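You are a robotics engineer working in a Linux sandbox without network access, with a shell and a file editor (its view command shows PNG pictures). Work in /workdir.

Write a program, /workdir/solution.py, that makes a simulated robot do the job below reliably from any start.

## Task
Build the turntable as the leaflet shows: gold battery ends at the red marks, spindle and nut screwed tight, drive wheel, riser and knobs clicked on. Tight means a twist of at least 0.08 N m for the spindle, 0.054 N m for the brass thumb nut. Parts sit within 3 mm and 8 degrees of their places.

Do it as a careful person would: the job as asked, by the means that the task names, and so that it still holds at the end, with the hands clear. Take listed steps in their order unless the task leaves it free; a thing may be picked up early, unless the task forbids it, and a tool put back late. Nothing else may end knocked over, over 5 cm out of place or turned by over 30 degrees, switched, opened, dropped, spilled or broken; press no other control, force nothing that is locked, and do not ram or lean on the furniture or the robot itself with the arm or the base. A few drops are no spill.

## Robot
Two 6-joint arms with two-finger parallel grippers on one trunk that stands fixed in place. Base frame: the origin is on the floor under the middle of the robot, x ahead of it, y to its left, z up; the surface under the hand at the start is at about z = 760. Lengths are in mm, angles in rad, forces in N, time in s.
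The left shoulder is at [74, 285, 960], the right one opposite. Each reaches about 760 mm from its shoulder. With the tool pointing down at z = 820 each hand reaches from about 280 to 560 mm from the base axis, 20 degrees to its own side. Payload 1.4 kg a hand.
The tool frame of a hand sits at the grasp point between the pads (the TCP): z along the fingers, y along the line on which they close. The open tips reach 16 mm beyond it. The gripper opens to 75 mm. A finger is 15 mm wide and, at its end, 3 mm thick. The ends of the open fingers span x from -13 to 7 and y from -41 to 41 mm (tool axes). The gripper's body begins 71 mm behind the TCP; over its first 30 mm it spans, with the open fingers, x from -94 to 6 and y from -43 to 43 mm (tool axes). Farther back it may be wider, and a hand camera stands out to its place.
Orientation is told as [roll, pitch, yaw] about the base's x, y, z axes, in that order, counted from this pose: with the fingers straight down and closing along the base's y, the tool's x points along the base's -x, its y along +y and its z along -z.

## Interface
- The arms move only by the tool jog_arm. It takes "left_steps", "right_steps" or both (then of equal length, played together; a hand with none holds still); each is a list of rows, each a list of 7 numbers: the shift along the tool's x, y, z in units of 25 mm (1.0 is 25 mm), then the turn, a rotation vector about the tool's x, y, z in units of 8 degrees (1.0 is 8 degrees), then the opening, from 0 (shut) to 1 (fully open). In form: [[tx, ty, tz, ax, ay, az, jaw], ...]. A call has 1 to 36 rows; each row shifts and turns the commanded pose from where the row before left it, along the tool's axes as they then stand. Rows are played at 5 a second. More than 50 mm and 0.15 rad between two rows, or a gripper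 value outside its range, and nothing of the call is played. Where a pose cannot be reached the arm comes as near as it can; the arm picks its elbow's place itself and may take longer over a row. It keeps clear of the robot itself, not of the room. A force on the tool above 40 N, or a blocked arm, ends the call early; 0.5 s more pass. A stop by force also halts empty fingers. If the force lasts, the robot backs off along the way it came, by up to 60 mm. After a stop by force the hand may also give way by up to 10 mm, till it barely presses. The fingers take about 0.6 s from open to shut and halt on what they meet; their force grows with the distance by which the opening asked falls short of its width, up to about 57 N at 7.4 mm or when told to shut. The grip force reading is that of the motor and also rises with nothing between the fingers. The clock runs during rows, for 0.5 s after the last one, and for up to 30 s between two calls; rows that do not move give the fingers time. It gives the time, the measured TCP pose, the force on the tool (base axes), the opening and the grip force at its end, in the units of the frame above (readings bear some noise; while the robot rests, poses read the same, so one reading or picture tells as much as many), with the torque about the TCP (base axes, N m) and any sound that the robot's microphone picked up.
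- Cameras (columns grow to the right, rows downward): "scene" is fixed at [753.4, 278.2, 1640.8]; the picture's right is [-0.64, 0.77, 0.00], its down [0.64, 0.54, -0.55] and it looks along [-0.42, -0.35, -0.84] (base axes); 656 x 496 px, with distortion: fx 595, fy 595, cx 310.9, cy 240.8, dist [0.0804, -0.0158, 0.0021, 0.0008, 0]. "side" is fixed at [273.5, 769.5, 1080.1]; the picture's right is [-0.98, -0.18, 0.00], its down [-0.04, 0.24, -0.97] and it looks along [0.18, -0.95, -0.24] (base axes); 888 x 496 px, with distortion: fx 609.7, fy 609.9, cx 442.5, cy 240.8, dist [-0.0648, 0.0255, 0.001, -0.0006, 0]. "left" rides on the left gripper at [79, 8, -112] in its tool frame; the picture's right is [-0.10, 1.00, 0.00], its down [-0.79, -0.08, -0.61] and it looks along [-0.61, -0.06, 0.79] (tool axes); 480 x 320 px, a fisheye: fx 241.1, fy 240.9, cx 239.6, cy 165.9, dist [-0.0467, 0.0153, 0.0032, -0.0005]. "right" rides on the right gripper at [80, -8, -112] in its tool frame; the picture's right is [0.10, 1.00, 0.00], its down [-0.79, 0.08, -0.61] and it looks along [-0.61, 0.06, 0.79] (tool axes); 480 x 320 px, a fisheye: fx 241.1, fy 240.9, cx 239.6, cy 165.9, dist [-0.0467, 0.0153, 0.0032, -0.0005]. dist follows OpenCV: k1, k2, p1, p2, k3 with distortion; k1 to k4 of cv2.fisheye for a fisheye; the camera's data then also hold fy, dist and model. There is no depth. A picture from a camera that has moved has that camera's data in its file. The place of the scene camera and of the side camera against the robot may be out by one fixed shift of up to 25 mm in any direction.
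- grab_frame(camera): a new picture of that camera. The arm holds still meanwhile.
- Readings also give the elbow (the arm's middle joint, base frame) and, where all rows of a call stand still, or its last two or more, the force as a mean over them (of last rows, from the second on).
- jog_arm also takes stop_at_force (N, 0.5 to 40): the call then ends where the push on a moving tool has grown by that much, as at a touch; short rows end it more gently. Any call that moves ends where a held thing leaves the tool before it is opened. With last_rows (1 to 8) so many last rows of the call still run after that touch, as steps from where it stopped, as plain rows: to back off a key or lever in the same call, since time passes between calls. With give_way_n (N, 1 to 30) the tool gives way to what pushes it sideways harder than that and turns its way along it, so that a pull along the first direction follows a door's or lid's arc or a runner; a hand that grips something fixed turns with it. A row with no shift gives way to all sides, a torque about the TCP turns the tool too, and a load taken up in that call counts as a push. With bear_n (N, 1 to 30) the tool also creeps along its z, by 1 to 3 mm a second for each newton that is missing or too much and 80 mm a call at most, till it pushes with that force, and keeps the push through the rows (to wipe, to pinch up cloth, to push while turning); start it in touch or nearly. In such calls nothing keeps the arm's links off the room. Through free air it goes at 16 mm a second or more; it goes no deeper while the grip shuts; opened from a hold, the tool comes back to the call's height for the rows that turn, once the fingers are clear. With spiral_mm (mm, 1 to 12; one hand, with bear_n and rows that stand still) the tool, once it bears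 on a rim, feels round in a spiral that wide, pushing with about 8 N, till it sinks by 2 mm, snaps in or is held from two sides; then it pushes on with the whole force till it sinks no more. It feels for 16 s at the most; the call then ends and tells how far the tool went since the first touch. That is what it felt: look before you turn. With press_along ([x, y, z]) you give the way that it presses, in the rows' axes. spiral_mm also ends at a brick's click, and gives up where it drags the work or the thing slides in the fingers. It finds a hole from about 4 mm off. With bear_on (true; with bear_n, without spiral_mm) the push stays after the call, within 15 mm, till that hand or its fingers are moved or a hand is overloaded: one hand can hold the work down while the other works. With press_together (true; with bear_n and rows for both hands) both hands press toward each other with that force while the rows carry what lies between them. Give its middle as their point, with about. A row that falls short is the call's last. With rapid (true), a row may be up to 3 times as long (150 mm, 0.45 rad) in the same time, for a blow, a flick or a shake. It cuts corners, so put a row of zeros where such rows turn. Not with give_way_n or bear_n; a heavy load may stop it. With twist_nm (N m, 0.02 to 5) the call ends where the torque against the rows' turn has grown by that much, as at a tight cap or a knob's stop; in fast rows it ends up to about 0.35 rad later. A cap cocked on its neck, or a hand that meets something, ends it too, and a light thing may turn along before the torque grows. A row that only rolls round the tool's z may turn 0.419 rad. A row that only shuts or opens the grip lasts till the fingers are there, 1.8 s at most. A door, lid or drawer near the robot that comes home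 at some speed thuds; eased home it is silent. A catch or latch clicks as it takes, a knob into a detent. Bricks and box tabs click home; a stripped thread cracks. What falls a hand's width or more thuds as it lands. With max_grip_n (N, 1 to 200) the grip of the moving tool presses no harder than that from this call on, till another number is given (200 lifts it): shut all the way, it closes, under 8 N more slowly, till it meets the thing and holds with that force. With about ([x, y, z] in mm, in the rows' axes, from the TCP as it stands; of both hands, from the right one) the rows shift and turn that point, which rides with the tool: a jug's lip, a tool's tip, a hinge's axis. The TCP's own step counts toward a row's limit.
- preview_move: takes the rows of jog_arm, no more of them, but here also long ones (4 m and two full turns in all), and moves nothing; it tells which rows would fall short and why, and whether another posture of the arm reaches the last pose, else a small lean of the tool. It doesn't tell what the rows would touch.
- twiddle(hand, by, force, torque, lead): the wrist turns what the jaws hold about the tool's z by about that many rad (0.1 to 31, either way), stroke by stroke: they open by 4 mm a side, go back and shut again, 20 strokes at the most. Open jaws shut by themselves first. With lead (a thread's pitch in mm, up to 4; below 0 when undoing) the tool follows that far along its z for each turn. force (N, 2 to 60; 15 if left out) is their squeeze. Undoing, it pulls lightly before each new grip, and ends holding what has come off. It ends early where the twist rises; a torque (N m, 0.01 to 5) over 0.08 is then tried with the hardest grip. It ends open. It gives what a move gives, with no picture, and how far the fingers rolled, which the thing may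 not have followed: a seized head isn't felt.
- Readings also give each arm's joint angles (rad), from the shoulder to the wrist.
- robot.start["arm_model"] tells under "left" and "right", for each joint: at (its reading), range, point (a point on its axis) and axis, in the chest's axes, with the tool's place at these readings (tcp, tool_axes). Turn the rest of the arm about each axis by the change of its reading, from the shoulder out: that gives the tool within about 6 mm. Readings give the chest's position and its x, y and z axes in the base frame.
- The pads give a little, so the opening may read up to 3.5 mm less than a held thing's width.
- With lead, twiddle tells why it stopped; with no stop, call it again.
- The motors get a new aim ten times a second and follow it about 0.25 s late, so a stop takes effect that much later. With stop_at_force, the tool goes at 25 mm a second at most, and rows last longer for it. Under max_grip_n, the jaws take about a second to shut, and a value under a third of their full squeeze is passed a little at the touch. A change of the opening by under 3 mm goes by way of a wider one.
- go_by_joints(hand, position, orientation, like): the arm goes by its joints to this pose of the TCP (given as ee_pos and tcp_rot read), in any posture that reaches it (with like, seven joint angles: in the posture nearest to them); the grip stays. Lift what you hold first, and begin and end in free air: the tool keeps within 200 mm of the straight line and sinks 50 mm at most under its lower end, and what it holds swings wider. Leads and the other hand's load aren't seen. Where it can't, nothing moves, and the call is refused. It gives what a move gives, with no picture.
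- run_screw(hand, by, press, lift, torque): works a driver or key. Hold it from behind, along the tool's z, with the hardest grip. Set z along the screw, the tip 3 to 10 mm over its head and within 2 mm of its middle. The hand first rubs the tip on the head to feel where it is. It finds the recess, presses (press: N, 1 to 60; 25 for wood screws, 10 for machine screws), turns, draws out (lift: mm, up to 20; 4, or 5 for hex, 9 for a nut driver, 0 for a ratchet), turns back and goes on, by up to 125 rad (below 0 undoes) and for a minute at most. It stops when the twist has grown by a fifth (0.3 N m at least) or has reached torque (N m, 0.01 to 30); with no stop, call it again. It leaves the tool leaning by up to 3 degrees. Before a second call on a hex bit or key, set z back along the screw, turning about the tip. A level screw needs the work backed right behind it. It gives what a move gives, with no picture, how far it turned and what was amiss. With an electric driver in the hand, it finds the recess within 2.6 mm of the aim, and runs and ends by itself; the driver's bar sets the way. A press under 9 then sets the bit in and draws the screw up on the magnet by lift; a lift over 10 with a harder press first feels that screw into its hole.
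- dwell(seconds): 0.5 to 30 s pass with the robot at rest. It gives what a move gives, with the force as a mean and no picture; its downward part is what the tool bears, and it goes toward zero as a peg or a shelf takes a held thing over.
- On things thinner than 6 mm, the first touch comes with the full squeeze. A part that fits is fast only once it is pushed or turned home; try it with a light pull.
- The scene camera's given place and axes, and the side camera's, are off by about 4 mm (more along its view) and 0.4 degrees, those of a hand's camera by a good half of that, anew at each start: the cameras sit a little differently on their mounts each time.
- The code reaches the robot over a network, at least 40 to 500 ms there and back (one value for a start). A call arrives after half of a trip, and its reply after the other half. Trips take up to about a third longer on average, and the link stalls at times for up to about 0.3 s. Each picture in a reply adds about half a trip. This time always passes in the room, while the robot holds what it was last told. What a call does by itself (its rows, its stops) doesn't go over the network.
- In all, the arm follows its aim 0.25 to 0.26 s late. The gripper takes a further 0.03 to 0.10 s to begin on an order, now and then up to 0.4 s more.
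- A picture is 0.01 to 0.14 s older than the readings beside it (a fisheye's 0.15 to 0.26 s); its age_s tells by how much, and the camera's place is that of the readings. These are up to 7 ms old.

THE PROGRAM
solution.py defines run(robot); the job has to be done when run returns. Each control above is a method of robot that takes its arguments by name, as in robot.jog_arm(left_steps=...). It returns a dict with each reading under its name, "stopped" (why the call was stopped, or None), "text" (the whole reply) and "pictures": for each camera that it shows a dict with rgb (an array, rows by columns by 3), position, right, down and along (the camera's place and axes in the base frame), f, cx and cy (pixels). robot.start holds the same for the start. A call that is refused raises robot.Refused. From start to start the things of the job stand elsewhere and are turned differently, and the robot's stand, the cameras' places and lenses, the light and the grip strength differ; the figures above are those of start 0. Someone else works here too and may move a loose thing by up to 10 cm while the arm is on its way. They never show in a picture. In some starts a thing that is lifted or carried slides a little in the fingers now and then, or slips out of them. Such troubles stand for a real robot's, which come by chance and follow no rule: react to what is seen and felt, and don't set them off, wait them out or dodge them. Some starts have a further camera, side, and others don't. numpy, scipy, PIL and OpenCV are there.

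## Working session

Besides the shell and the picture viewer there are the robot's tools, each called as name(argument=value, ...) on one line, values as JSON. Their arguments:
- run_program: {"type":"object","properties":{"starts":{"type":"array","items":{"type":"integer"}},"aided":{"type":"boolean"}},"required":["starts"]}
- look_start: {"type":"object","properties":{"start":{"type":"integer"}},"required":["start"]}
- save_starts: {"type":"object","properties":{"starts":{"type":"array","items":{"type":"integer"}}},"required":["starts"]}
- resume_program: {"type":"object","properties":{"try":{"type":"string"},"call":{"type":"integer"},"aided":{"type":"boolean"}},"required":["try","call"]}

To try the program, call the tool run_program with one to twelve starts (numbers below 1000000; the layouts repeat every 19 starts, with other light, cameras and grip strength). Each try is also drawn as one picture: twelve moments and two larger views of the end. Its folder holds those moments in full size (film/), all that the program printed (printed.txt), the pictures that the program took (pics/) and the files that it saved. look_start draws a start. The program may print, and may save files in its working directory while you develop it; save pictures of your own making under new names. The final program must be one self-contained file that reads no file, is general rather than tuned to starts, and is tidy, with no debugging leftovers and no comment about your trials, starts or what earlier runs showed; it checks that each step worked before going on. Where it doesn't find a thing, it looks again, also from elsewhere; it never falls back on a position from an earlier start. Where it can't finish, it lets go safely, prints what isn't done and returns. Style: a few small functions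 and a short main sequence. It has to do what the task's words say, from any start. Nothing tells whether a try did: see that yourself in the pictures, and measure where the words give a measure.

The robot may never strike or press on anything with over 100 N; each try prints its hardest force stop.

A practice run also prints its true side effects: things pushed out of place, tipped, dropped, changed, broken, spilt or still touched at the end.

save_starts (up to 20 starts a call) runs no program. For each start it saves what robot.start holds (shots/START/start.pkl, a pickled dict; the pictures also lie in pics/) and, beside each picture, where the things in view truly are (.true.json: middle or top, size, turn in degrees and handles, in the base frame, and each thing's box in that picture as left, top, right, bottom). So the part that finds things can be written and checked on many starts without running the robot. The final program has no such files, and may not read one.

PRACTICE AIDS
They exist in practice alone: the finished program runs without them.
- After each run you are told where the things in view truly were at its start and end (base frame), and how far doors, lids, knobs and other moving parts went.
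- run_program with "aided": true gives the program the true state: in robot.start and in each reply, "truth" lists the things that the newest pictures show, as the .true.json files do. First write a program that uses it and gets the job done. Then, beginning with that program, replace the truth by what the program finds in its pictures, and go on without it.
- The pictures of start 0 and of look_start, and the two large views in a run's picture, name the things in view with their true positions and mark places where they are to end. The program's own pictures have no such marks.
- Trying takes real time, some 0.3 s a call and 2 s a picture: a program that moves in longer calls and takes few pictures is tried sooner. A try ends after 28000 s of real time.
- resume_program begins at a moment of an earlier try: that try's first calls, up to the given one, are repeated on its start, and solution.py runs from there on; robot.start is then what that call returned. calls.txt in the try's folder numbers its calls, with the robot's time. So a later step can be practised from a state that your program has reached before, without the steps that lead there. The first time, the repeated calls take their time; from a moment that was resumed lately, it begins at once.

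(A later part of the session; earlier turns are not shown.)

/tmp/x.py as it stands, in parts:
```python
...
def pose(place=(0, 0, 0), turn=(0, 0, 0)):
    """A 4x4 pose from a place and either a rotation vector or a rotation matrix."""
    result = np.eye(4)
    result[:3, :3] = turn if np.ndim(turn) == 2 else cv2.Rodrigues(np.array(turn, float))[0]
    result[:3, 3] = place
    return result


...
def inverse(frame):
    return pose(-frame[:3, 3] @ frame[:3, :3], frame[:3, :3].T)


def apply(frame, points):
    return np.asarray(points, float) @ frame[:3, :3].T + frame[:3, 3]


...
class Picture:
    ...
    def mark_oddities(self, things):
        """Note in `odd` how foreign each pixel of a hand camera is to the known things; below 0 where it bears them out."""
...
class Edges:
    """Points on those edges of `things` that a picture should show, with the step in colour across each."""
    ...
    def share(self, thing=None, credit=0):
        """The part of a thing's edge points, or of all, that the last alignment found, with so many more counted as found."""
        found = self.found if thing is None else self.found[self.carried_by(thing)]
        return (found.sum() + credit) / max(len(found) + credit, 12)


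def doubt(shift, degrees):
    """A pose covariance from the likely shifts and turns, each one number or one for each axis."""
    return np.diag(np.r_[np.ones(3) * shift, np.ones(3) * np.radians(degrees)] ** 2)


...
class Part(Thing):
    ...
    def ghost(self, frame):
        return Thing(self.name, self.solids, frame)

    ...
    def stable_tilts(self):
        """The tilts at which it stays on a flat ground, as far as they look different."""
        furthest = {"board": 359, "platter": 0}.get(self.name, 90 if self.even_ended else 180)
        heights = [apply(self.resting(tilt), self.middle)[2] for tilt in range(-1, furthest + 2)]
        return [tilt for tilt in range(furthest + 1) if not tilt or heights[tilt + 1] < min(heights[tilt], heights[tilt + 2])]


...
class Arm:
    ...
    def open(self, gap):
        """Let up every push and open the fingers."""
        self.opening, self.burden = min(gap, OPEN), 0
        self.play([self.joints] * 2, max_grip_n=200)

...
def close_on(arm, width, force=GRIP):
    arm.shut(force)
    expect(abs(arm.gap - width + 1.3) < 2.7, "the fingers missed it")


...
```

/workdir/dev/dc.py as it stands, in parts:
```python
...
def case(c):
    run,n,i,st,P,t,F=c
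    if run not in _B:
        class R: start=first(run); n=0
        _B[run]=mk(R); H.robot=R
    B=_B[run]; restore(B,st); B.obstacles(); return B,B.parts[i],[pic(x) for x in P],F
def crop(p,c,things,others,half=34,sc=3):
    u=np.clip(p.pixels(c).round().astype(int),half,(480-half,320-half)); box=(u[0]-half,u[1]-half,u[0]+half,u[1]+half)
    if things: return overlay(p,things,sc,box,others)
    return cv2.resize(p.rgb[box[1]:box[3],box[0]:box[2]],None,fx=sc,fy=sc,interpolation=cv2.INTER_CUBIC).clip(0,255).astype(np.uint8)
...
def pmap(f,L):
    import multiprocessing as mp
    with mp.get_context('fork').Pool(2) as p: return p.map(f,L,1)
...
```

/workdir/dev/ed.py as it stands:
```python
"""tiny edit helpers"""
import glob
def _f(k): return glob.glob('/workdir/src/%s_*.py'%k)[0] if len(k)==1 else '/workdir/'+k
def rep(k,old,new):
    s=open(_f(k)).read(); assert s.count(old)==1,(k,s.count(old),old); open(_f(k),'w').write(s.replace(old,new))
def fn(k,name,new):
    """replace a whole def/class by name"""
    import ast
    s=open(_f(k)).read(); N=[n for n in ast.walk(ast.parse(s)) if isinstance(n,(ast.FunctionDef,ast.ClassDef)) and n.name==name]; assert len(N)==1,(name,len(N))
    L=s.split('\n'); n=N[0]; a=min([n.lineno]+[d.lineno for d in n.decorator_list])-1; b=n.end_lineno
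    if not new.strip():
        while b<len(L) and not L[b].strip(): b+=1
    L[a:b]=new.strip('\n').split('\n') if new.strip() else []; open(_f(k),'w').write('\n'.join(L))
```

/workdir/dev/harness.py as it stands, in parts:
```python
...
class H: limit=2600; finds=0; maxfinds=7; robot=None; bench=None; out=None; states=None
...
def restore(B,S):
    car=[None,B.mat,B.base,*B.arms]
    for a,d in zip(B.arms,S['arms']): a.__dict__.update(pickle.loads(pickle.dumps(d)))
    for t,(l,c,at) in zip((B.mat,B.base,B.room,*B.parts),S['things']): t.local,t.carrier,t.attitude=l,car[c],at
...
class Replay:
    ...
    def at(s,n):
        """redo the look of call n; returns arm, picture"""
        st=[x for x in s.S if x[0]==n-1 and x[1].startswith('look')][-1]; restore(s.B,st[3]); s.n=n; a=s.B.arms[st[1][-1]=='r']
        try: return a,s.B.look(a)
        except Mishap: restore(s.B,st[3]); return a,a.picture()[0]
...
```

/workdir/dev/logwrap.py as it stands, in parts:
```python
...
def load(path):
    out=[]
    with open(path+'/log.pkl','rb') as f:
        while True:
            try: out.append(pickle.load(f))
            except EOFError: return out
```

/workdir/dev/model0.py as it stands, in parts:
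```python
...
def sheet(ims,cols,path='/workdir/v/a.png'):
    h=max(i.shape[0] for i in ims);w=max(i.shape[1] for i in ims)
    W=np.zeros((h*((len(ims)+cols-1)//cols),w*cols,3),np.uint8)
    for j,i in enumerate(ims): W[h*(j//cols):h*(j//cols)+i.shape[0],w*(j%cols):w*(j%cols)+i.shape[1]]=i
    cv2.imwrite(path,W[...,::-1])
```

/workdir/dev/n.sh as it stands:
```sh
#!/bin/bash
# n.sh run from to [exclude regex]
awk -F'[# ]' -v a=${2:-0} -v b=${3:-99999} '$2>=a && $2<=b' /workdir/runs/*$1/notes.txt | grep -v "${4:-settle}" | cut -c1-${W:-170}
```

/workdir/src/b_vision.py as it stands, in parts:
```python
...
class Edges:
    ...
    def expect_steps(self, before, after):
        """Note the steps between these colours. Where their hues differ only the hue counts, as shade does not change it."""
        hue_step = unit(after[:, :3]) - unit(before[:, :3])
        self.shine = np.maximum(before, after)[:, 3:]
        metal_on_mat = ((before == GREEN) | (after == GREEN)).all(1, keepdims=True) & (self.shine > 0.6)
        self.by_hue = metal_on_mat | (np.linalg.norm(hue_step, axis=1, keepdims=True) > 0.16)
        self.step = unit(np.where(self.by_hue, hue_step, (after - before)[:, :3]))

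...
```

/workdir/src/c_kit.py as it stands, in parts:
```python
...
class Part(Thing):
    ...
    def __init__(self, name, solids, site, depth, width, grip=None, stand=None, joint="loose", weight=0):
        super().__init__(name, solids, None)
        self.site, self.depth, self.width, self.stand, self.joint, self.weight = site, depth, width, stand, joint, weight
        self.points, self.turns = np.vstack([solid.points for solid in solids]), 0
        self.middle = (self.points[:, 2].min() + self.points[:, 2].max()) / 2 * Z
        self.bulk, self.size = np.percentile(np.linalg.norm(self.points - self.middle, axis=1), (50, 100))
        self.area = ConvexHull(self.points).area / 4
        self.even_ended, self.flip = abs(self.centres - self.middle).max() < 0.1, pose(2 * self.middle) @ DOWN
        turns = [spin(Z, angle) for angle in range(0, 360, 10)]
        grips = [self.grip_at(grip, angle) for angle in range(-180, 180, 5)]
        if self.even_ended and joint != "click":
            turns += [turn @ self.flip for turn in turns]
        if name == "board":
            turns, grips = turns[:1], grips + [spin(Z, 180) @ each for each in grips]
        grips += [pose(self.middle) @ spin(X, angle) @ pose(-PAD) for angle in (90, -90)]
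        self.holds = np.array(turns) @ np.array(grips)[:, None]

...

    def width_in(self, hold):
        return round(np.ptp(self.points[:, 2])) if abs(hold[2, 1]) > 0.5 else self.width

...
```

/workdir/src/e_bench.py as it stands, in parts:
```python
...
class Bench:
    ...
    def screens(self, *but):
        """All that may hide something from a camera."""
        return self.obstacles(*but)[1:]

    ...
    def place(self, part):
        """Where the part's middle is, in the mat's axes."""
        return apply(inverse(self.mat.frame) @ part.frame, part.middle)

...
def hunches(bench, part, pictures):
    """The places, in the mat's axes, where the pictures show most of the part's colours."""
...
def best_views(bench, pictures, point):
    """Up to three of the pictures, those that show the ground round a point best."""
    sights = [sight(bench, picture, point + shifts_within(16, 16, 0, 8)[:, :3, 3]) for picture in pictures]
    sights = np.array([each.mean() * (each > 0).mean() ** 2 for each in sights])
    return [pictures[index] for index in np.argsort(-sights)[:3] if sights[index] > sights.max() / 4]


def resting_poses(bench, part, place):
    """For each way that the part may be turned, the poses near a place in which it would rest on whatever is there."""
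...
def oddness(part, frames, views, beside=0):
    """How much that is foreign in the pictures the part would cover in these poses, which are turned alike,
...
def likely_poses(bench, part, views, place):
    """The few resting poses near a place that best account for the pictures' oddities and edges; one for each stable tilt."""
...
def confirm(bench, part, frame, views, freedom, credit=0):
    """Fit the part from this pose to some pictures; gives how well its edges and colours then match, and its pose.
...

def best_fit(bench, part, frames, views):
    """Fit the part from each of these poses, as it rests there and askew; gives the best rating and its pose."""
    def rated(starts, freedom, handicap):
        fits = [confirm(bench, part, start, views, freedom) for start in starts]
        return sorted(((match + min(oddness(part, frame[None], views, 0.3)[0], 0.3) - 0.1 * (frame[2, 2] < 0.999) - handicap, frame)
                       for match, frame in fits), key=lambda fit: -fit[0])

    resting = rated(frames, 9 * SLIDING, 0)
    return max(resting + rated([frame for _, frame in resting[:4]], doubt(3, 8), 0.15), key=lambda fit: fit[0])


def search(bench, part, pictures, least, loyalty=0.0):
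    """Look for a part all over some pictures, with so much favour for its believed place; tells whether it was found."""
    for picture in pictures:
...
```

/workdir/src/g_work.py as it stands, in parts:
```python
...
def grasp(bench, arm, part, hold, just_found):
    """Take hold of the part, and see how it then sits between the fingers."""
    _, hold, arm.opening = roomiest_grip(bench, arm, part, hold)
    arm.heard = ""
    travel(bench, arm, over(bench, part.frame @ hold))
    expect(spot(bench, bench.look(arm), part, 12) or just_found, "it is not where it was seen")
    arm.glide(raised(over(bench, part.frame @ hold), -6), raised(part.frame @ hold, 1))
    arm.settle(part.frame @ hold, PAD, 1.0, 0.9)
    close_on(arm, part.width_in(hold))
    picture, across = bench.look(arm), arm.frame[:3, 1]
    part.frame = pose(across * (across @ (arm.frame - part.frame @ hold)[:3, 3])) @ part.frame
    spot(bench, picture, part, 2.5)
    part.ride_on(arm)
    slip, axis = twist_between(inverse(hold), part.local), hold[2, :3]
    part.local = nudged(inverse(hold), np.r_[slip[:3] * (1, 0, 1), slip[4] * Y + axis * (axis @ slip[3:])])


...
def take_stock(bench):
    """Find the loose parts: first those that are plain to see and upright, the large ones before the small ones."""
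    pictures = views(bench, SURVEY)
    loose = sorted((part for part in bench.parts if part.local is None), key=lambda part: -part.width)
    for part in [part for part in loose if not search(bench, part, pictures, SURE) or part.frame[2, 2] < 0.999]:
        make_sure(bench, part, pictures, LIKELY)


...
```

```bash
cd /workdir; cat dev/dl.py; for s in 4007 2030; do echo == $s; python dev/dl.py 028_start$s | cut -c1-1500; done
```

```text
import sys,re,glob
out=[];last=''
for l in open(glob.glob('/workdir/runs/*'+sys.argv[1])[0]+'/notes.txt'):
    if 'dev drop' in l or not re.search('DROP|MISHAP|SEARCH|GAVE|seated',l): continue
    l=re.sub(r' cpu.*','',l.strip()); n,rest=l.split(' ',1); rest=rest.strip()
    if 'DROP' in l: out.append('\n'+n+' '+rest)
    elif 'SEARCH' in l: out.append(n+' S'+' '.join(rest.split()[2:]).replace('tilt ','t'))
    elif 'MISHAP' in l: out.append('M:'+' '.join(rest.split()[2:7]))
    else: out.append(rest[:26])
print(' | '.join(out).split('\n',1)[1])
== 4007
#250 DROP motor [23.8,-51.] | M:set_down it has slipped | #257 S2 1.17 [-19.,-95.5,18.7] t138 | #261 S2 1.18 [-18.8,-96.9,18.7] t138 | 
#294 DROP motor [10.6,26.9] | #306 S2 0.50 [47.9,-32.5,49.7] t91 | #310 S2 NONE 0.97 | #318 S8 0.99 [46.6,0.1,30.7] t91 | #322 S2 0.99 [46.9,0.1,30.7] t91 | seated motor 0.73 [-0.2,0. | 
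#376 DROP wheel [-53.9,31.9] | M:set_down it has slipped | #383 S2 1.36 [-51.9,31.7,30.9] t30 | #387 S2 1.48 [-52.1,31.4,30.9] t30 | 
#415 DROP wheel [10.1,16.1] | M:set_down it has slipped | #422 S2 1.01 [30.8,10.9,31.6] t39 | #426 S2 1.41 [30.8,11.1,30.9] t40 | seated wheel 0.79 [0.2,0.1 | 
#471 DROP spindle [-75.7,-8.8] | M:set_down it has slipped | #478 S2 0.69 [-50.4,-45.3,32.3] t82 | #482 S2 0.85 [-50.3,-45.4,32.7] t82 | M:plan_leg no hand can take | #486 S2 0.78 [-50.3,-45.9,32.5] t87 | #490 S2 0.88 [-50.3,-45.4,32.7] t82 | M:plan_leg no hand can take | #494 S2 0.81 [-50.2,-45.3,32.5] t87 | #498 S2 NONE 0.83 | #506 S8 0.88 [-50.1,-45.2,32.5] t87 | #510 S2 0.86 [-50.4,-45.2,32.5] t87 | M:plan_leg no hand can take | #514 S2 0.78 [-50.3,-45.1,32.5] t87 | #518 S2 NONE 0.85 | #526 S8 0.83 [-50.2,-45.1,32.5] t87 | #530 S2 0.88 [-50.4,-45.3,32.5] t87 | M:plan_leg no hand can take | GAVE UP spindle
== 2030
#76 DROP roller 1 21 [516.7,-74.7,833.3] | #83 S2 1.74 [84.8,-198.1,31.1] t0 | #87 S2 1.71 [85.,-197.9,31.1] t0 | M:set_down stopped in row 8 | M:set_down there is no room | #105 S2 1.71 [-70.1,-279.5,18.4] t44 | #109 S2 1.68 [-70.,-279.2,18.4] t44 | seated roller 1.27 [0.,0.3 | seated roller 1.37 [1.,-0. | seated roller 1.32 [0.5,0. | seated battery 1.14 [0.2,0 | 
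#257 DROP battery 4 11 [443.7,15.9,838.5] | #265 S2 1.40 [-39.9,-139.2,18.1] t90 | #269 S2 1.35 [-39.9,-139.2,18.1] t90 | seated battery 1.11 [-0.2, | seated board 1.21 [-0.,-0. | 
#341 DROP motor 1 21 [344.4,-174.9,855.8] | #349 S2 1.40 [-174.7,-303.1,12.5] t0 | #353 S2 1.44 [-174.9,-303.6,12.5] t0 | seated motor 0.80 [-0.3,0. | 
#397 DROP wheel 8 11 [522.2,103.7,831.5] | #404 S2 1.19 [71.7,-29.9,33.6] t90 | #408 S2 1.22 [71.4,-30.6,32.4] t95 | M:grasp the fingers missed it | #426 S2 1.15 [81.4,-30.7,33.6] t90 | #430 S2 1.33 [81.8,-30.9,33.6] t90 | M:plan_leg no hand can take | #438 S2 1.18 [81.5,-30.2,33.6] t90 | #442 S2 1.33 [81.7,-30.9,33.6] t90 | M:plan_leg no hand can take | #450 S2 1.19 [81.7,-30.5,33.6] t90 | #454 S2 1.32 [81.8,-30.7,33.6] t90 | M:plan_leg no hand can take | #462 S2 1.15 [81.6,-30.5,33.6] t90 | #466 S2 1.32 [81.8,-31.,33.6] t90 | M:plan_leg no hand can take | GAVE UP wheel | 
#484 DROP spindle 0 15 [448.4,-121.,837.7] | #492 S2 0.88 [-70.1,-259.6,17.2] t99 | #496 S2 0.93 [-67.1,-259.1,13.] t101 | seated spindle 0.84 [-0.2, | 
#641 DROP bearing 9 11 [467.4,103.5,872.3] | #648 S2 1.05 [4.7,-16.4,28.4] t51 | #652 S2 1.10 [4.2,-16.3,29.1] t51 | seated bearing 0.93 [0.,-0 | seated platter 1.08 [0.,-0 | 
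#736 DROP washer 7 13 [458.6,149.1,878.] | #743 S2 1.82 [-16.5,103.4,11.] t0 | #747 S2 1.87 [-16.5,103.6,11.] t0 | seated washer 1.35 [-0.2,0 | 
#792 DROP nut 4 13 [407.2,200.6,849.9] | #799 S2 1.39 [-156.,148.6,6.] t0 | #803 S2 1.66 [-156.,148.4,6.] t0 | seated nut 1.35 [0.1,0.3,- | 
#910 DROP knob 10 24 [323.5,43.3,827.] | #917 S2 1.64 [-143.5,-95.4,7.3] t0 | #922 S2 1.60 [-143.3,-95.7,7.3] t0 | seated knob 1.09 [0.,0.1,- | M:grasp the fingers missed it | #967 S2 1.44 [-142.3,-343.5,7.3] t0 | #971 S2 1.18 [-142.9,-342.5,7.3] t0 | M:grasp the fingers missed it | #986 S2 1.36 [-160.4,-333.,7.3] t0 | #990 S2 1.29 [-159.9,-332.8,7.3] t0 | M:grasp the fingers missed it | #1008 S2 1.44 [-158.,-334.3,7.3] t0 | #1012 S2 1.25 [-158.3,-335.1,7.3] t0 | M:grasp the fingers missed it | #1029 S2 1.34 [-158.6,-335.,8.7] t90 | #1033 S2 1.30 [-158.5,-334.3,7.3] t0 | M:grasp the fingers missed it | #1049 S2 1.40 [-156.7,-333.6,7.3] t0 | #1053 S2 1.23 [-157.8,-333.7,7.3] t0 | M:grasp the fingers missed it | GAVE UP knob | M:grasp it is not where | #1073 S2 1.57 [-138.4,447.3,17.6] t0 | #1077 S2 1.65 [-138.4,447.,17.6] t0 | 
#1088 DROP riser 3 24 [390.3,471.8,876.8] | #1095 S2 1.74 [-97.1,407.1,17.6] t0 | #1099 S2 1.76 [-97.1,407.1,17.6] t0 | seated riser 1.20 [0.1,-0.
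```

```bash
cd /workdir/dev && grep "SEARCH knob\|FIND\|MISHAP" ../runs/028_start130/notes.txt ../runs/028_start119/notes.txt | cut -d/ -f3- | cut -c1-130; grep "SEARCH knob" ../runs/028_start2030/notes.txt | head -5; python t86.py 028_start2030 028_start130; cat > t94.py <<'E'
"""candidates of one search case: run n [n..]"""
from dc import *
run,pics,cases=pickle.load(open('/tmp/sc_%s.pkl'%sys.argv[1],'rb')); ims=[]
for N in map(int,sys.argv[2:]):
    n,i,ns,st,truth=[c for c in cases if c[0]==N][-1]
    B,p,P,F=case((run,n,i,st,[pics[k] for k in ns],None,truth))
    for q in P: q.mark_oddities(B.screens(p))
    pl=min(hunches(B,p,P),key=lambda x:np.linalg.norm(x-B.place(p))); V=best_views(B,P,apply(B.mat.frame,pl)); print(n,pl,len(V)); R=[]
    for F in likely_poses(B,p,V[:2],pl)[:4]:
        m,G=confirm(B,p,F,V,9*SLIDING); sh=H.edges.share(); m2,G2=confirm(B,p,G,V,doubt(3,8)); R.append(G)
        print('  ',apply(inverse(B.mat.frame)@G,p.middle),G[:3,2],'%.2f (%.2f) %.2f'%(m,sh,oddness(p,G[None],V,.3)[0]),'| %.0f'%np.degrees(np.arccos(G2[2,2])),'%.2f %.2f'%(m2,oddness(p,G2[None],V,.3)[0]))
    ims+=[crop(v,apply(R[0],p.middle),g,[],26,4) for g in([],[p.ghost(R[0])],[p.ghost(R[1])]) for v in (V*2)[:2]]
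sheet(ims,6)
E
python t94.py 028_start2030 971 990 1012
```

```text
028_start130/notes.txt:#34 SEARCH knob 11 1.50 [-168.,-210.3,7.3] tilt 0  cpu 4.9
028_start130/notes.txt:#34 SEARCH knob 11 1.33 [-144.8,-347.1,7.3] tilt 0  cpu 4.5
028_start130/notes.txt:#689   MISHAP in grasp the fingers missed it
028_start130/notes.txt:#691 FIND knob t=1216
028_start130/notes.txt:#695 SEARCH knob 2 1.50 [-142.2,-346.5,7.3] tilt 0  cpu 1.5
028_start130/notes.txt:#699 SEARCH knob 2 1.20 [-141.,-345.9,8.7] tilt 90  cpu 1.9
028_start119/notes.txt:#36 SEARCH knob 11 1.58 [-88.6,-334.3,16.3] tilt 0  cpu 4.8
028_start119/notes.txt:#36 SEARCH knob 11 1.62 [-145.4,-162.6,7.3] tilt 0  cpu 4.2
028_start119/notes.txt:#700   MISHAP in push_home it does not go home
028_start119/notes.txt:#702 FIND washer t=1049
028_start119/notes.txt:#721   MISHAP in grasp the fingers missed it
028_start119/notes.txt:#723 FIND washer t=1111
#34 SEARCH knob 11 1.52 [-168.,-210.2,7.3] tilt 0  cpu 4.4
#34 SEARCH knob 11 1.18 [-144.6,-347.2,7.3] tilt 0  cpu 9.2
#917 SEARCH knob 2 1.64 [-143.5,-95.4,7.3] tilt 0  cpu 1.2
#922 SEARCH knob 2 1.60 [-143.3,-95.7,7.3] tilt 0  cpu 1.7
#967 SEARCH knob 2 1.44 [-142.3,-343.5,7.3] tilt 0  cpu 1.4
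028_start2030 52
028_start130 12
971 [-144. -344.   18.] 2
   [-142.93 -342.55    7.3 ] [-0. -0.  1.] 0.88 (0.55) 0.41 | 11 0.93 0.41
   [-142.64 -344.69    8.74] [-0.57  0.82 -0.  ] 0.93 (0.43) 0.39 | 91 0.91 0.38
   [-142.52 -344.77    8.74] [ 0.56 -0.83 -0.  ] 0.94 (0.43) 0.39 | 90 0.93 0.38
   [-142.18 -344.28    8.74] [ 0.4  -0.92  0.  ] 0.90 (0.51) 0.41 | 90 0.92 0.37
990 [-160. -332.   18.] 2
   [-159.88 -332.78    7.3 ] [-0.  0.  1.] 0.99 (0.57) 0.42 | 10 1.02 0.41
   [-159.51 -333.76    8.74] [ 0.28 -0.96  0.  ] 0.85 (0.43) 0.41 | 99 1.05 0.40
   [-159.5  -333.7     8.74] [-0.27  0.96 -0.  ] 0.85 (0.42) 0.41 | 84 1.03 0.41
   [-160.69 -331.72    8.74] [-0.42  0.91  0.  ] 0.92 (0.56) 0.40 | 101 1.16 0.42
1012 [-160. -336.   18.] 2
   [-158.28 -335.08    7.3 ] [0. 0. 1.] 0.95 (0.66) 0.39 | 9 1.03 0.40
   [-158.44 -333.3     8.74] [-0.31  0.95 -0.  ] 0.91 (0.57) 0.42 | 82 0.92 0.42
   [-158.32 -333.45    8.74] [ 0.31 -0.95 -0.  ] 0.93 (0.56) 0.42 | 97 0.94 0.40
   [-158.89 -333.12    8.74] [ 0.38 -0.93 -0.  ] 0.85 (0.50) 0.40 | 97 0.96 0.40
```

View /workdir/v/a.png

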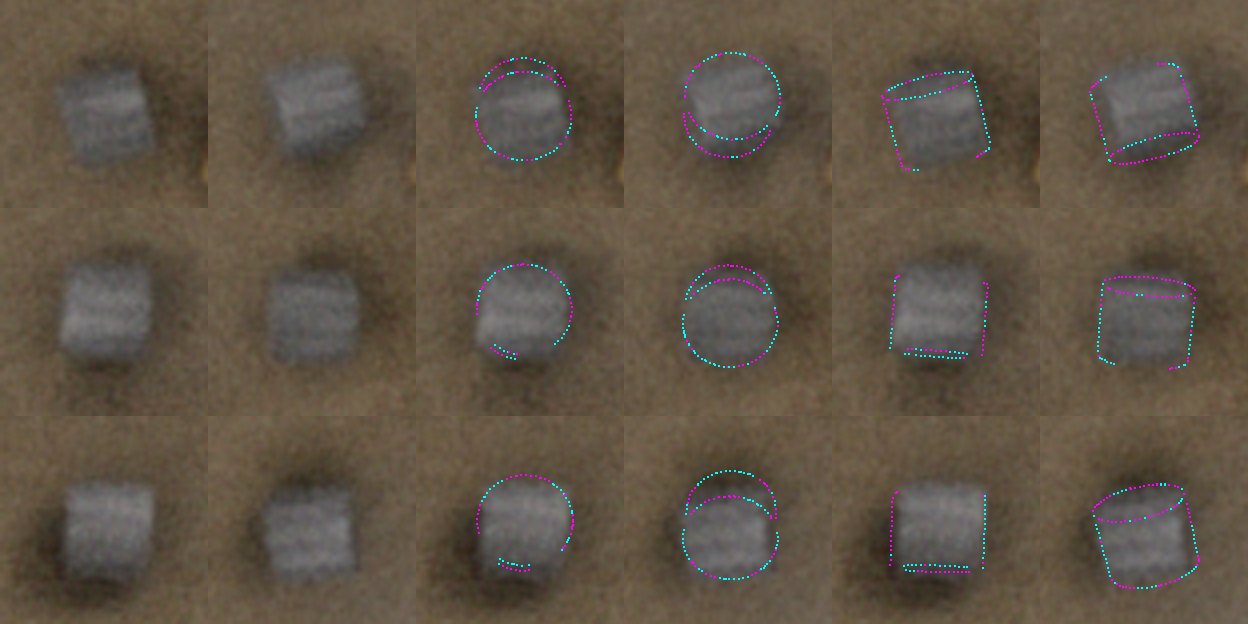

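```bash
cd /workdir/dev && python - <<'E'
from ed import *
fn('e','likely_poses','''
def distinct(part, frames, count):
    """The first few of these poses that differ from each other."""
    chosen = []
    for frame in frames:
        if len(chosen) < count and not any(part.alike(frame, other, 4) for other in chosen):
            chosen.append(frame)
    return chosen


def likely_poses(bench, part, views, place):
    """The resting poses near a place that best account for the pictures' oddities and edges: some stable, some leaning."""
    covering, found = [(oddness(part, frames, views), frames) for frames in resting_poses(bench, part, place)], []
    for scores, frames in covering[:1] + sorted(covering[1:], key=lambda each: -each[0].max())[:200]:
        best = np.argsort(-scores)[:80]
        for picture in views:
            edges = Edges(picture, [part.ghost(frames[best[0]])], [bench.mat, bench.base], 3)
            scores[best] += edges.scores(frames[best] @ inverse(frames[best[0]]), 1.5) * 2 / len(views)
        found.append((scores.max(), frames[scores.argmax()]))
    ranked, chosen = np.array([frame for _, frame in sorted(found, key=lambda each: -each[0])]), []
    for tilt in part.stable_tilts():
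        stable = abs(ranked[:, 2, :3] - part.resting(tilt)[2, :3]).max(1) < 0.01
        ranked, chosen = ranked[~stable], chosen + distinct(part, ranked[stable], 4 if tilt % 180 else 1)
    return chosen + distinct(part, ranked, 5)
''')
rep('c',"""    def width_in(self, hold):""","""    def alike(self, frame, other, reach):
        \"\"\"Whether the part's axis points about the same way in two poses, with its middle no further apart than `reach`.\"\"\"
        cosine = frame[:3, 2] @ other[:3, 2]
        return (abs(cosine) if self.even_ended else cosine) > 0.94 and np.linalg.norm(apply(frame - other, self.middle)) < reach

    def width_in(self, hold):""")
rep('c',"self.points, self.turns = np.vstack([solid.points for solid in solids]), 0","self.points, self.turns, self.misses = np.vstack([solid.points for solid in solids]), 0, []")
fn('e','best_fit','''
def best_fit(bench, part, frames, views):
    """Fit the part from each of these poses, as it rests there and askew; gives the best rating and its pose.

    A pose rates lower if it is tilted, and if the fingers have missed the part in one like it."""
    def rated(start, freedom, handicap):
        match, frame = confirm(bench, part, start, views, freedom)
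        handicap += 0.1 * (frame[2, 2] < 0.999) + 0.1 * sum(part.alike(frame, miss, 30) for miss in part.misses[-2:])
        return match + min(oddness(part, frame[None], views, 0.3)[0], 0.3) - handicap, frame

    resting = sorted((rated(frame, 9 * SLIDING, 0) for frame in frames), key=lambda fit: -fit[0])
    return max(resting + [rated(frame, doubt(3, 8), 0.15) for _, frame in resting[:4]], key=lambda fit: fit[0])
''')
rep('g',"""    close_on(arm, part.width_in(hold))
""","""    part.misses.append(part.frame)
    close_on(arm, part.width_in(hold))
    part.misses = []
""")
E
sed -i 's/likely_poses(B,p,V\[:2\],pl)\[:4\]/likely_poses(B,p,V[:2],pl)[:5]/' t94.py; python t94.py 028_start2030 971 990 1012 1033 1053 34
```

```text
971 [-144. -344.   18.] 2
   [-142.93 -342.55    7.3 ] [-0. -0.  1.] 0.88 (0.55) 0.41 | 11 0.93 0.41
   [-142.64 -344.69    8.74] [-0.57  0.82 -0.  ] 0.93 (0.43) 0.39 | 91 0.91 0.38
   [-145.02 -343.36    8.74] [-0.5  -0.86 -0.  ] 0.74 (0.45) 0.33 | 90 0.71 0.33
   [-141.23 -343.97    8.74] [-0.84  0.54 -0.  ] 0.83 (0.49) 0.38 | 90 0.81 0.36
   [-141.89 -343.27    8.74] [-0.01 -1.   -0.  ] 0.77 (0.50) 0.39 | 90 0.88 0.39
990 [-160. -332.   18.] 2
   [-159.88 -332.78    7.3 ] [-0.  0.  1.] 0.99 (0.57) 0.42 | 10 1.02 0.41
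   [-159.51 -333.76    8.74] [ 0.28 -0.96  0.  ] 0.85 (0.43) 0.41 | 99 1.05 0.40
   [-160.33 -333.36    8.74] [-0.2  -0.98  0.  ] 0.81 (0.38) 0.39 | 95 0.89 0.39
   [-161.71 -332.88    8.74] [ 1.    0.07 -0.  ] 0.98 (0.64) 0.36 | 91 0.97 0.38
   [-159.11 -333.72    8.74] [ 0.57 -0.82 -0.  ] 0.94 (0.55) 0.39 | 102 1.02 0.41
1012 [-160. -336.   18.] 2
   [-158.28 -335.08    7.3 ] [0. 0. 1.] 0.95 (0.66) 0.39 | 9 1.03 0.40
   [-158.44 -333.3     8.74] [-0.31  0.95 -0.  ] 0.91 (0.57) 0.42 | 82 0.92 0.42
   [-159.87 -332.83    8.74] [-0.68  0.74  0.  ] 0.78 (0.36) 0.35 | 84 0.93 0.41
   [-157.69 -334.88    8.74] [-0.25 -0.97  0.  ] 0.87 (0.56) 0.38 | 90 0.89 0.38
   [-158.31 -333.13    8.74] [0.89 0.45 0.  ] 0.92 (0.51) 0.39 | 82 0.99 0.39
1033 [-156. -336.   18.] 2
   [-158.49 -334.34    7.3 ] [-0. -0.  1.] 1.00 (0.55) 0.42 | 3 1.05 0.42
   [-159.22 -333.61    8.74] [ 0.08 -1.    0.  ] 0.83 (0.53) 0.41 | 97 0.91 0.40
   [-158.83 -333.99    8.74] [-0.54 -0.84  0.  ] 0.79 (0.39) 0.38 | 98 0.81 0.37
   [-159.27 -334.03    8.74] [-0.39  0.92  0.  ] 0.83 (0.39) 0.40 | 83 0.89 0.42
   [-157.28 -333.13    8.74] [ 0.88  0.48 -0.  ] 0.76 (0.43) 0.38 | 92 0.92 0.39
1053 [-156. -332.   18.] 2
   [-157.84 -333.72    7.3 ] [-0. -0.  1.] 0.93 (0.49) 0.43 | 3 0.98 0.42
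   [-157.55 -334.32    8.74] [-0.33  0.95 -0.  ] 0.76 (0.36) 0.41 | 87 0.93 0.42
   [-159.8  -333.5     8.74] [-0.26 -0.97  0.  ] 0.66 (0.47) 0.34 | 91 0.79 0.35
   [-159.82 -333.27    8.74] [-0.68 -0.73 -0.  ] 0.70 (0.33) 0.34 | 90 0.82 0.33
   [-158.32 -334.24    8.74] [-1.  -0.1 -0. ] 1.01 (0.61) 0.37 | 98 1.03 0.38
34 [-92. 364.  18.] 2
   [-87.67 371.75  26.55] [-0.  0.  1.] 0.98 (0.45) 0.39 | 14 1.43 0.41
   [-87.69 371.2   26.55] [ 0. -0. -1.] 0.69 (0.34) 0.39 | 166 1.23 0.41
   [-87.63 367.23  22.72] [0.   0.2  0.98] 1.32 (0.84) 0.42 | 14 1.43 0.41
   [-87.7  366.58  23.7 ] [-0.02 -0.29 -0.96] 1.19 (0.91) 0.41 | 166 1.23 0.41
   [-85.06 368.32  26.43] [ 0.22 -0.18 -0.96] 0.81 (0.51) 0.41 | 166 1.10 0.42
```

```bash
cd /workdir/dev && cat > t95.py <<'E'
"""show the pictures before a plan: run:n"""
from dc import *
ims=[]
for a in sys.argv[1:]:
    run,n=a.split(':'); n=int(n); R=Replay(run); H.out=open(os.devnull,'w')
    st=[x for x in R.S if x[0]>=n and x[1]=='plan'][0]
    P=[R.at(x[0]+1)[1] for x in [x for x in R.S if x[1].startswith('look') and x[0]<n][-2:]]; restore(R.B,st[3]); p=R.B.parts[st[2]]
    ims+=[crop(v,apply(p.frame,p.middle),g,R.B.screens(p),55,3) for g in([],[p]) for v in P][:3]; print(st[0])
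sheet(ims,3)
E
python t95.py 028_start4007:482 028_start2030:408 028_start2030:430; W=150 ./n.sh 028_start2030 87 104 'look '; W=150 ./n.sh 028_start2030 408 424 'look '
```

```text
482
412
434
#87 SEARCH roller 2 1.71 [85.,-197.9,31.1] tilt 0  cpu 3.7
#87 PLAN roller 1 right (50, 10) mat (-40, -90) t=211
#89   spot roller 1.06 1.03 107 [0.2,-0.3,-0.]
#92   settle 2 [-0.8,0.5,-1.1]
#93   shut 21.50 23.00 [0.4,-0.8,0.5,-0.,-0.,-0.1]
#94   spot roller 1.02 1.09 73 [-0.9,0.6,-0.]
#97   SLID 0.77 1.05 62 [-0.,-0.4,-4.9,-32.6,-0.2,-0.3] 21.50
#98   ! stopped in row 8 (right hand): the force on the tool passed its limit at 40 N (the readings are from after the stop)
#99   MISHAP in set_down stopped in row 8 (right hand): the force on the tool passed its limit at 40 N (the readings are from after the stop); the com
#99   MISHAP in set_down there is no room to set it down
#101 FIND roller t=270
#408 SEARCH wheel 2 1.22 [71.4,-30.6,32.4] tilt 95  cpu 4.7
#412   spot wheel 1.13 1.13 59 [0.1,0.2,-0.4]
#412   hole -0.15 0.98
#412   spot wheel 1.04 1.11 80 [0.1,-0.4,0.4]
#412   hole -0.02 1.11
#412   spot wheel 0.98 0.99 59 [-0.3,-1.1,-0.]
#412   hole 0.17 1.18
#412   spot wheel 1.03 1.01 92 [0.3,1.6,-0.4]
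#412   hole -0.58 0.91
#412 PLAN wheel 8 left (40, 21) mat (40, -45) t=818
#414   spot wheel 1.05 1.05 85 [1.8,0.1,-0.2]
#419   settle 4 [-0.5,0.1,-0.1]
#420   shut 17.10 24.70 [2.,-3.,1.3,-0.5,-0.6,-1.1]
#420   MISHAP in grasp the fingers missed it
#422 FIND wheel t=864
```

View /workdir/v/a.png

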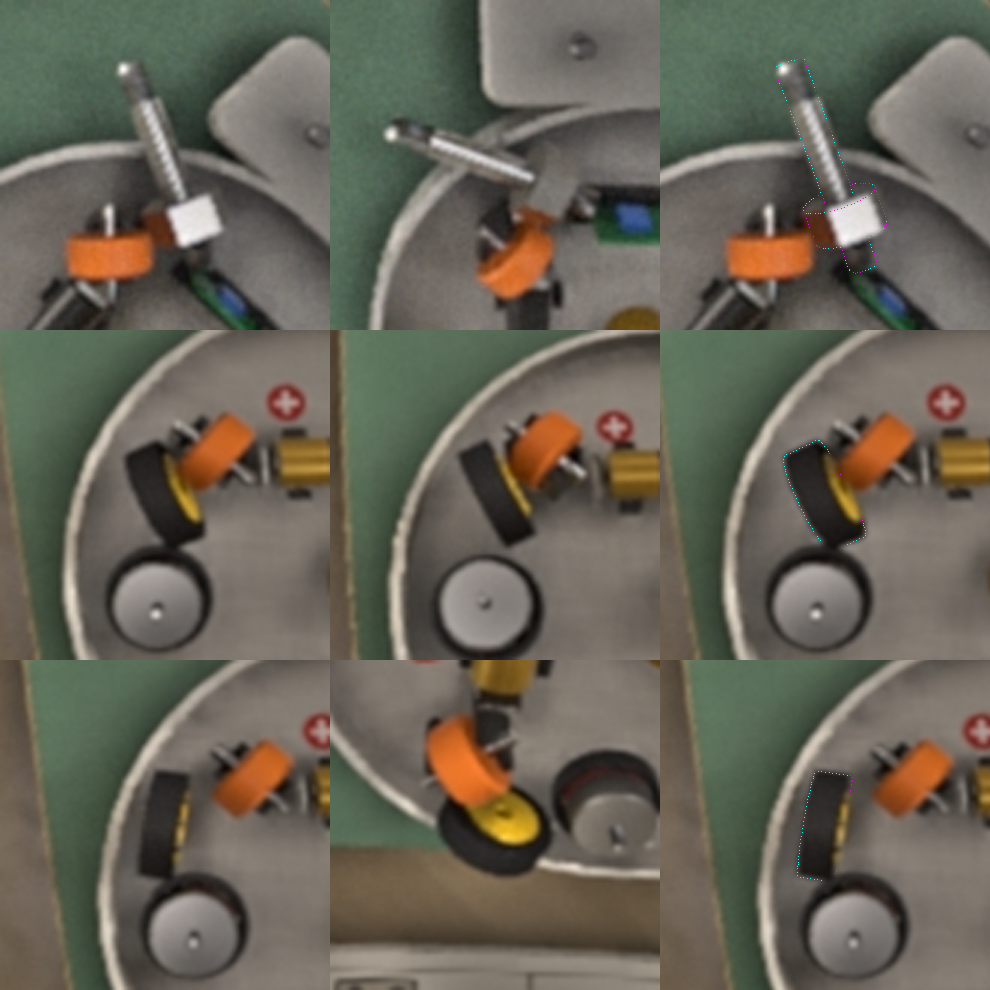

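```bash
cd /workdir/dev && cat > t96.py <<'E'
"""knob: upright against lying"""
from dc import *
L=[]
for f in sorted(glob.glob('/tmp/sc_*.pkl')):
    run,pics,cases=pickle.load(open(f,'rb'))
    for n,i,ns,st,truth in cases:
        if i in(14,15) and len(ns)==2 and n in (38,597,750,754,795,998,467,519,679,1101,610,922,967,971,986,990,1012,1033,1053,695,699): L.append((run,n,i,st,[pics[k] for k in ns],None,truth))
def one(c):
    B,p,P,F=case(c)
    for q in P: q.mark_oddities(B.screens(p))
    pl=min(hunches(B,p,P),key=lambda x:np.linalg.norm(x-B.place(p))); V=best_views(B,P,apply(B.mat.frame,pl))
    R=[confirm(B,p,F,V,9*SLIDING) for F in likely_poses(B,p,V[:2],pl)[:5]]; ly=sorted(R[1:],key=lambda r:-r[0]); o=[r[0] for r in ly if abs(r[1][:3,2]@ly[0][1][:3,2])<.8]+[0]
    return '%s:%d up %.0f ly %.0f @%.0f other %.0f'%(c[0][9:],c[1],100*R[0][0],100*ly[0][0],np.degrees(np.arctan2(*ly[0][1][1::-1,2]))%180,100*o[0])
print(' | '.join(pmap(one,L)))
E
python t96.py; python - <<'E'
from ed import *
rep('b',"""        metal_on_mat = ((before == GREEN) | (after == GREEN)).all(1, keepdims=True) & (self.shine > 0.6)
        self.by_hue = metal_on_mat | (""","""        on_ground = np.any([(side == ground).all(1, keepdims=True) for side in (before, after) for ground in (GREEN, WOOD)], 0)
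        self.by_hue = on_ground & (self.shine > 0.6) | (""")
E
echo; python t96.py
```

```text
51:38 up 136 ly 92 @121 other 79 | 70:597 up 142 ly 87 @43 other 83 | 92:750 up 109 ly 134 @40 other 115 | 92:754 up 105 ly 126 @39 other 75 | 1027:795 up 82 ly 91 @90 other 88 | 1027:998 up 76 ly 108 @87 other 72 | 1035:467 up 139 ly 125 @16 other 94 | 1035:519 up 130 ly 87 @179 other 80 | 2013:679 up 66 ly 88 @66 other 75 | 2013:986 up 136 ly 94 @134 other 81 | 2013:990 up 125 ly 77 @13 other 74 | 2013:1033 up 92 ly 124 @29 other 89 | 2013:1101 up 90 ly 118 @100 other 108 | 40:610 up 110 ly 92 @17 other 85 | 130:695 up 120 ly 119 @35 other 83 | 130:699 up 86 ly 100 @36 other 99 | 2030:922 up 130 ly 93 @89 other 85 | 2030:967 up 114 ly 107 @43 other 88 | 2030:971 up 88 ly 93 @125 other 74 | 2030:986 up 106 ly 108 @21 other 82 | 2030:990 up 99 ly 98 @4 other 94 | 2030:1012 up 95 ly 92 @27 other 91 | 2030:1033 up 100 ly 83 @95 other 79 | 2030:1053 up 93 ly 101 @6 other 76

51:38 up 136 ly 88 @152 other 79 | 70:597 up 144 ly 92 @43 other 88 | 92:750 up 108 ly 138 @39 other 116 | 92:754 up 98 ly 124 @40 other 72 | 1027:795 up 82 ly 91 @90 other 88 | 1027:998 up 76 ly 108 @87 other 72 | 1035:467 up 142 ly 91 @43 other 90 | 1035:519 up 131 ly 80 @60 other 68 | 2013:679 up 67 ly 88 @66 other 75 | 2013:986 up 136 ly 94 @134 other 81 | 2013:990 up 125 ly 77 @13 other 74 | 2013:1033 up 93 ly 115 @30 other 82 | 2013:1101 up 90 ly 118 @101 other 98 | 40:610 up 111 ly 94 @16 other 88 | 130:695 up 103 ly 122 @35 other 102 | 130:699 up 98 ly 110 @38 other 104 | 2030:922 up 125 ly 96 @136 other 88 | 2030:967 up 114 ly 125 @39 other 116 | 2030:971 up 102 ly 114 @29 other 98 | 2030:986 up 101 ly 116 @19 other 92 | 2030:990 up 101 ly 123 @12 other 99 | 2030:1012 up 91 ly 109 @21 other 95 | 2030:1033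 up 103 ly 94 @26 other 89 | 2030:1053 up 99 ly 82 @106 other 64
```

```bash
cd /workdir/dev && python - <<'E'
from ed import *
rep('e',"""        handicap += 0.1 * (frame[2, 2] < 0.999) + 0.1 * sum(part.alike(frame, miss, 30) for miss in part.misses[-2:])
""","""        handicap += 0.1 * (round(frame[2, 2], 3) not in (0, 1)) + 0.1 * sum(part.alike(frame, miss, 30) for miss in part.misses[-2:])
""")
rep('e',"A pose rates lower if it is tilted, and","A pose rates lower if it neither stands nor lies, and")
rep('g',"if not search(bench, part, pictures, SURE) or","if not search(bench, part, pictures, PLAIN) or")
E
W=130 ./n.sh 028_start119 675 775 'look \|settle'; grep -c DIP ../runs/028_start1*/notes.txt; grep DIP ../runs/028_start119/notes.txt | awk '{print $3}' | uniq -c | tr '\n' ' '
```

```text
#675   spot washer 1.07 1.07 33 [0.5,0.3,0.]
#678   inhand 1.30 1.33 33 [-0.2,0.1,0.,1.5,2.6,-0.] 18.80
#685   inhand 1.15 1.12 33 [-0.1,0.1,-0.,0.8,1.5,-0.] 18.80
#689 DIP washer 0 [0.,0.] [0.8,-0.5,1.5]
#690   rub [-0.4,0.8,-12.5]
#694   press 4.00 [-0.8,0.5,-0.5,0.2,0.3,0.]
#694 PRESSED [1.4,1.6,1.]
#697   press 6.00 [0.9,2.6,-0.,0.,0.2,0.3]
#697 PRESSED [1.9,1.5,0.9]
#700   press 8.00 [-1.2,-1.4,1.8,-0.1,0.1,-0.2]
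#700 PRESSED [1.3,4.,0.7]
#700   MISHAP in push_home it does not go home
#702 FIND washer t=1049
#707 SEARCH washer 2 1.81 [15.5,-0.1,66.6] tilt 0 ENTERED cpu 2.4
#712 SEARCH washer 2 1.70 [15.5,0.5,67.] tilt 0 ENTERED cpu 2.6
#712 PLAN washer 12 right (35, 30) base (35, 30) t=1082
#715   spot washer 1.39 1.39 76 [-0.7,-0.8,-0.]
#721   shut 6.40 54.50 [2.5,-3.6,0.5,-0.7,-0.4,-0.5]
#721   MISHAP in grasp the fingers missed it
#723 FIND washer t=1111
#727 SEARCH washer 2 1.75 [15.2,-0.2,67.] tilt 0 ENTERED cpu 2.7
#732 SEARCH washer 2 1.76 [15.1,0.3,67.] tilt 0 ENTERED cpu 2.6
#732 PLAN washer 12 right (35, 60) base (35, 60) t=1133
#735   spot washer 1.41 1.41 73 [0.1,-0.4,-0.]
#739   shut 18.00 21.70 [0.2,-0.4,0.7,0.,0.,0.]
#740   spot washer 1.38 1.38 35 [0.4,-0.,0.]
#742   press 4.00 [-0.9,0.6,2.,-0.2,0.1,0.1]
#742 PRESSED [1.4,2.,0.6]
#745   press 6.00 [1.6,-3.3,-0.4,0.1,-0.,-0.3]
#745 PRESSED [0.9,-0.2,0.6]
#748   seated washer 1.38 [-0.3,0.1,0.1]
#748 PLAN nut 13 left (40, -70) base (40, -30) t=1169
#751   spot nut 0.98 0.98 160 [0.5,-0.3,-0.]
#756   shut 22.40 23.80 [-0.2,-0.4,-0.,-0.1,0.1,0.1]
#757   spot nut 0.86 0.86 83 [0.,-0.2,0.]
#760   inhand 1.20 1.22 86 [-0.1,0.1,-0.1,0.5,0.8,-0.] 22.40
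#762   inhand 1.21 1.21 86 [-0.1,0.1,-0.1,0.5,0.9,0.] 22.40
#768 DIP nut 0 [0.,0.] [0.1,-0.2,-2.8]
#770   press 8 [0.3,1.,-0.4,0.1,0.1,0.]
#770 swing 50 -50 6.78
#771 STROKE 0.14 -49.63 [0.4,-0.1,-0.4] [0.4,2.9,-0.8,3.3,0.9,-0.8]
#775   shut 23.20 22.70 [-0.2,1.6,-3.8,0.3,0.3,0.1]
../runs/028_start117/notes.txt:17
../runs/028_start119/notes.txt:22
../runs/028_start121/notes.txt:17
../runs/028_start130/notes.txt:22
      8 roller       2 battery       1 board       1 motor       2 wheel       1 spindle       1 bearing       1 platter       1 washer       1 nut       2 knob       1 riser 
```

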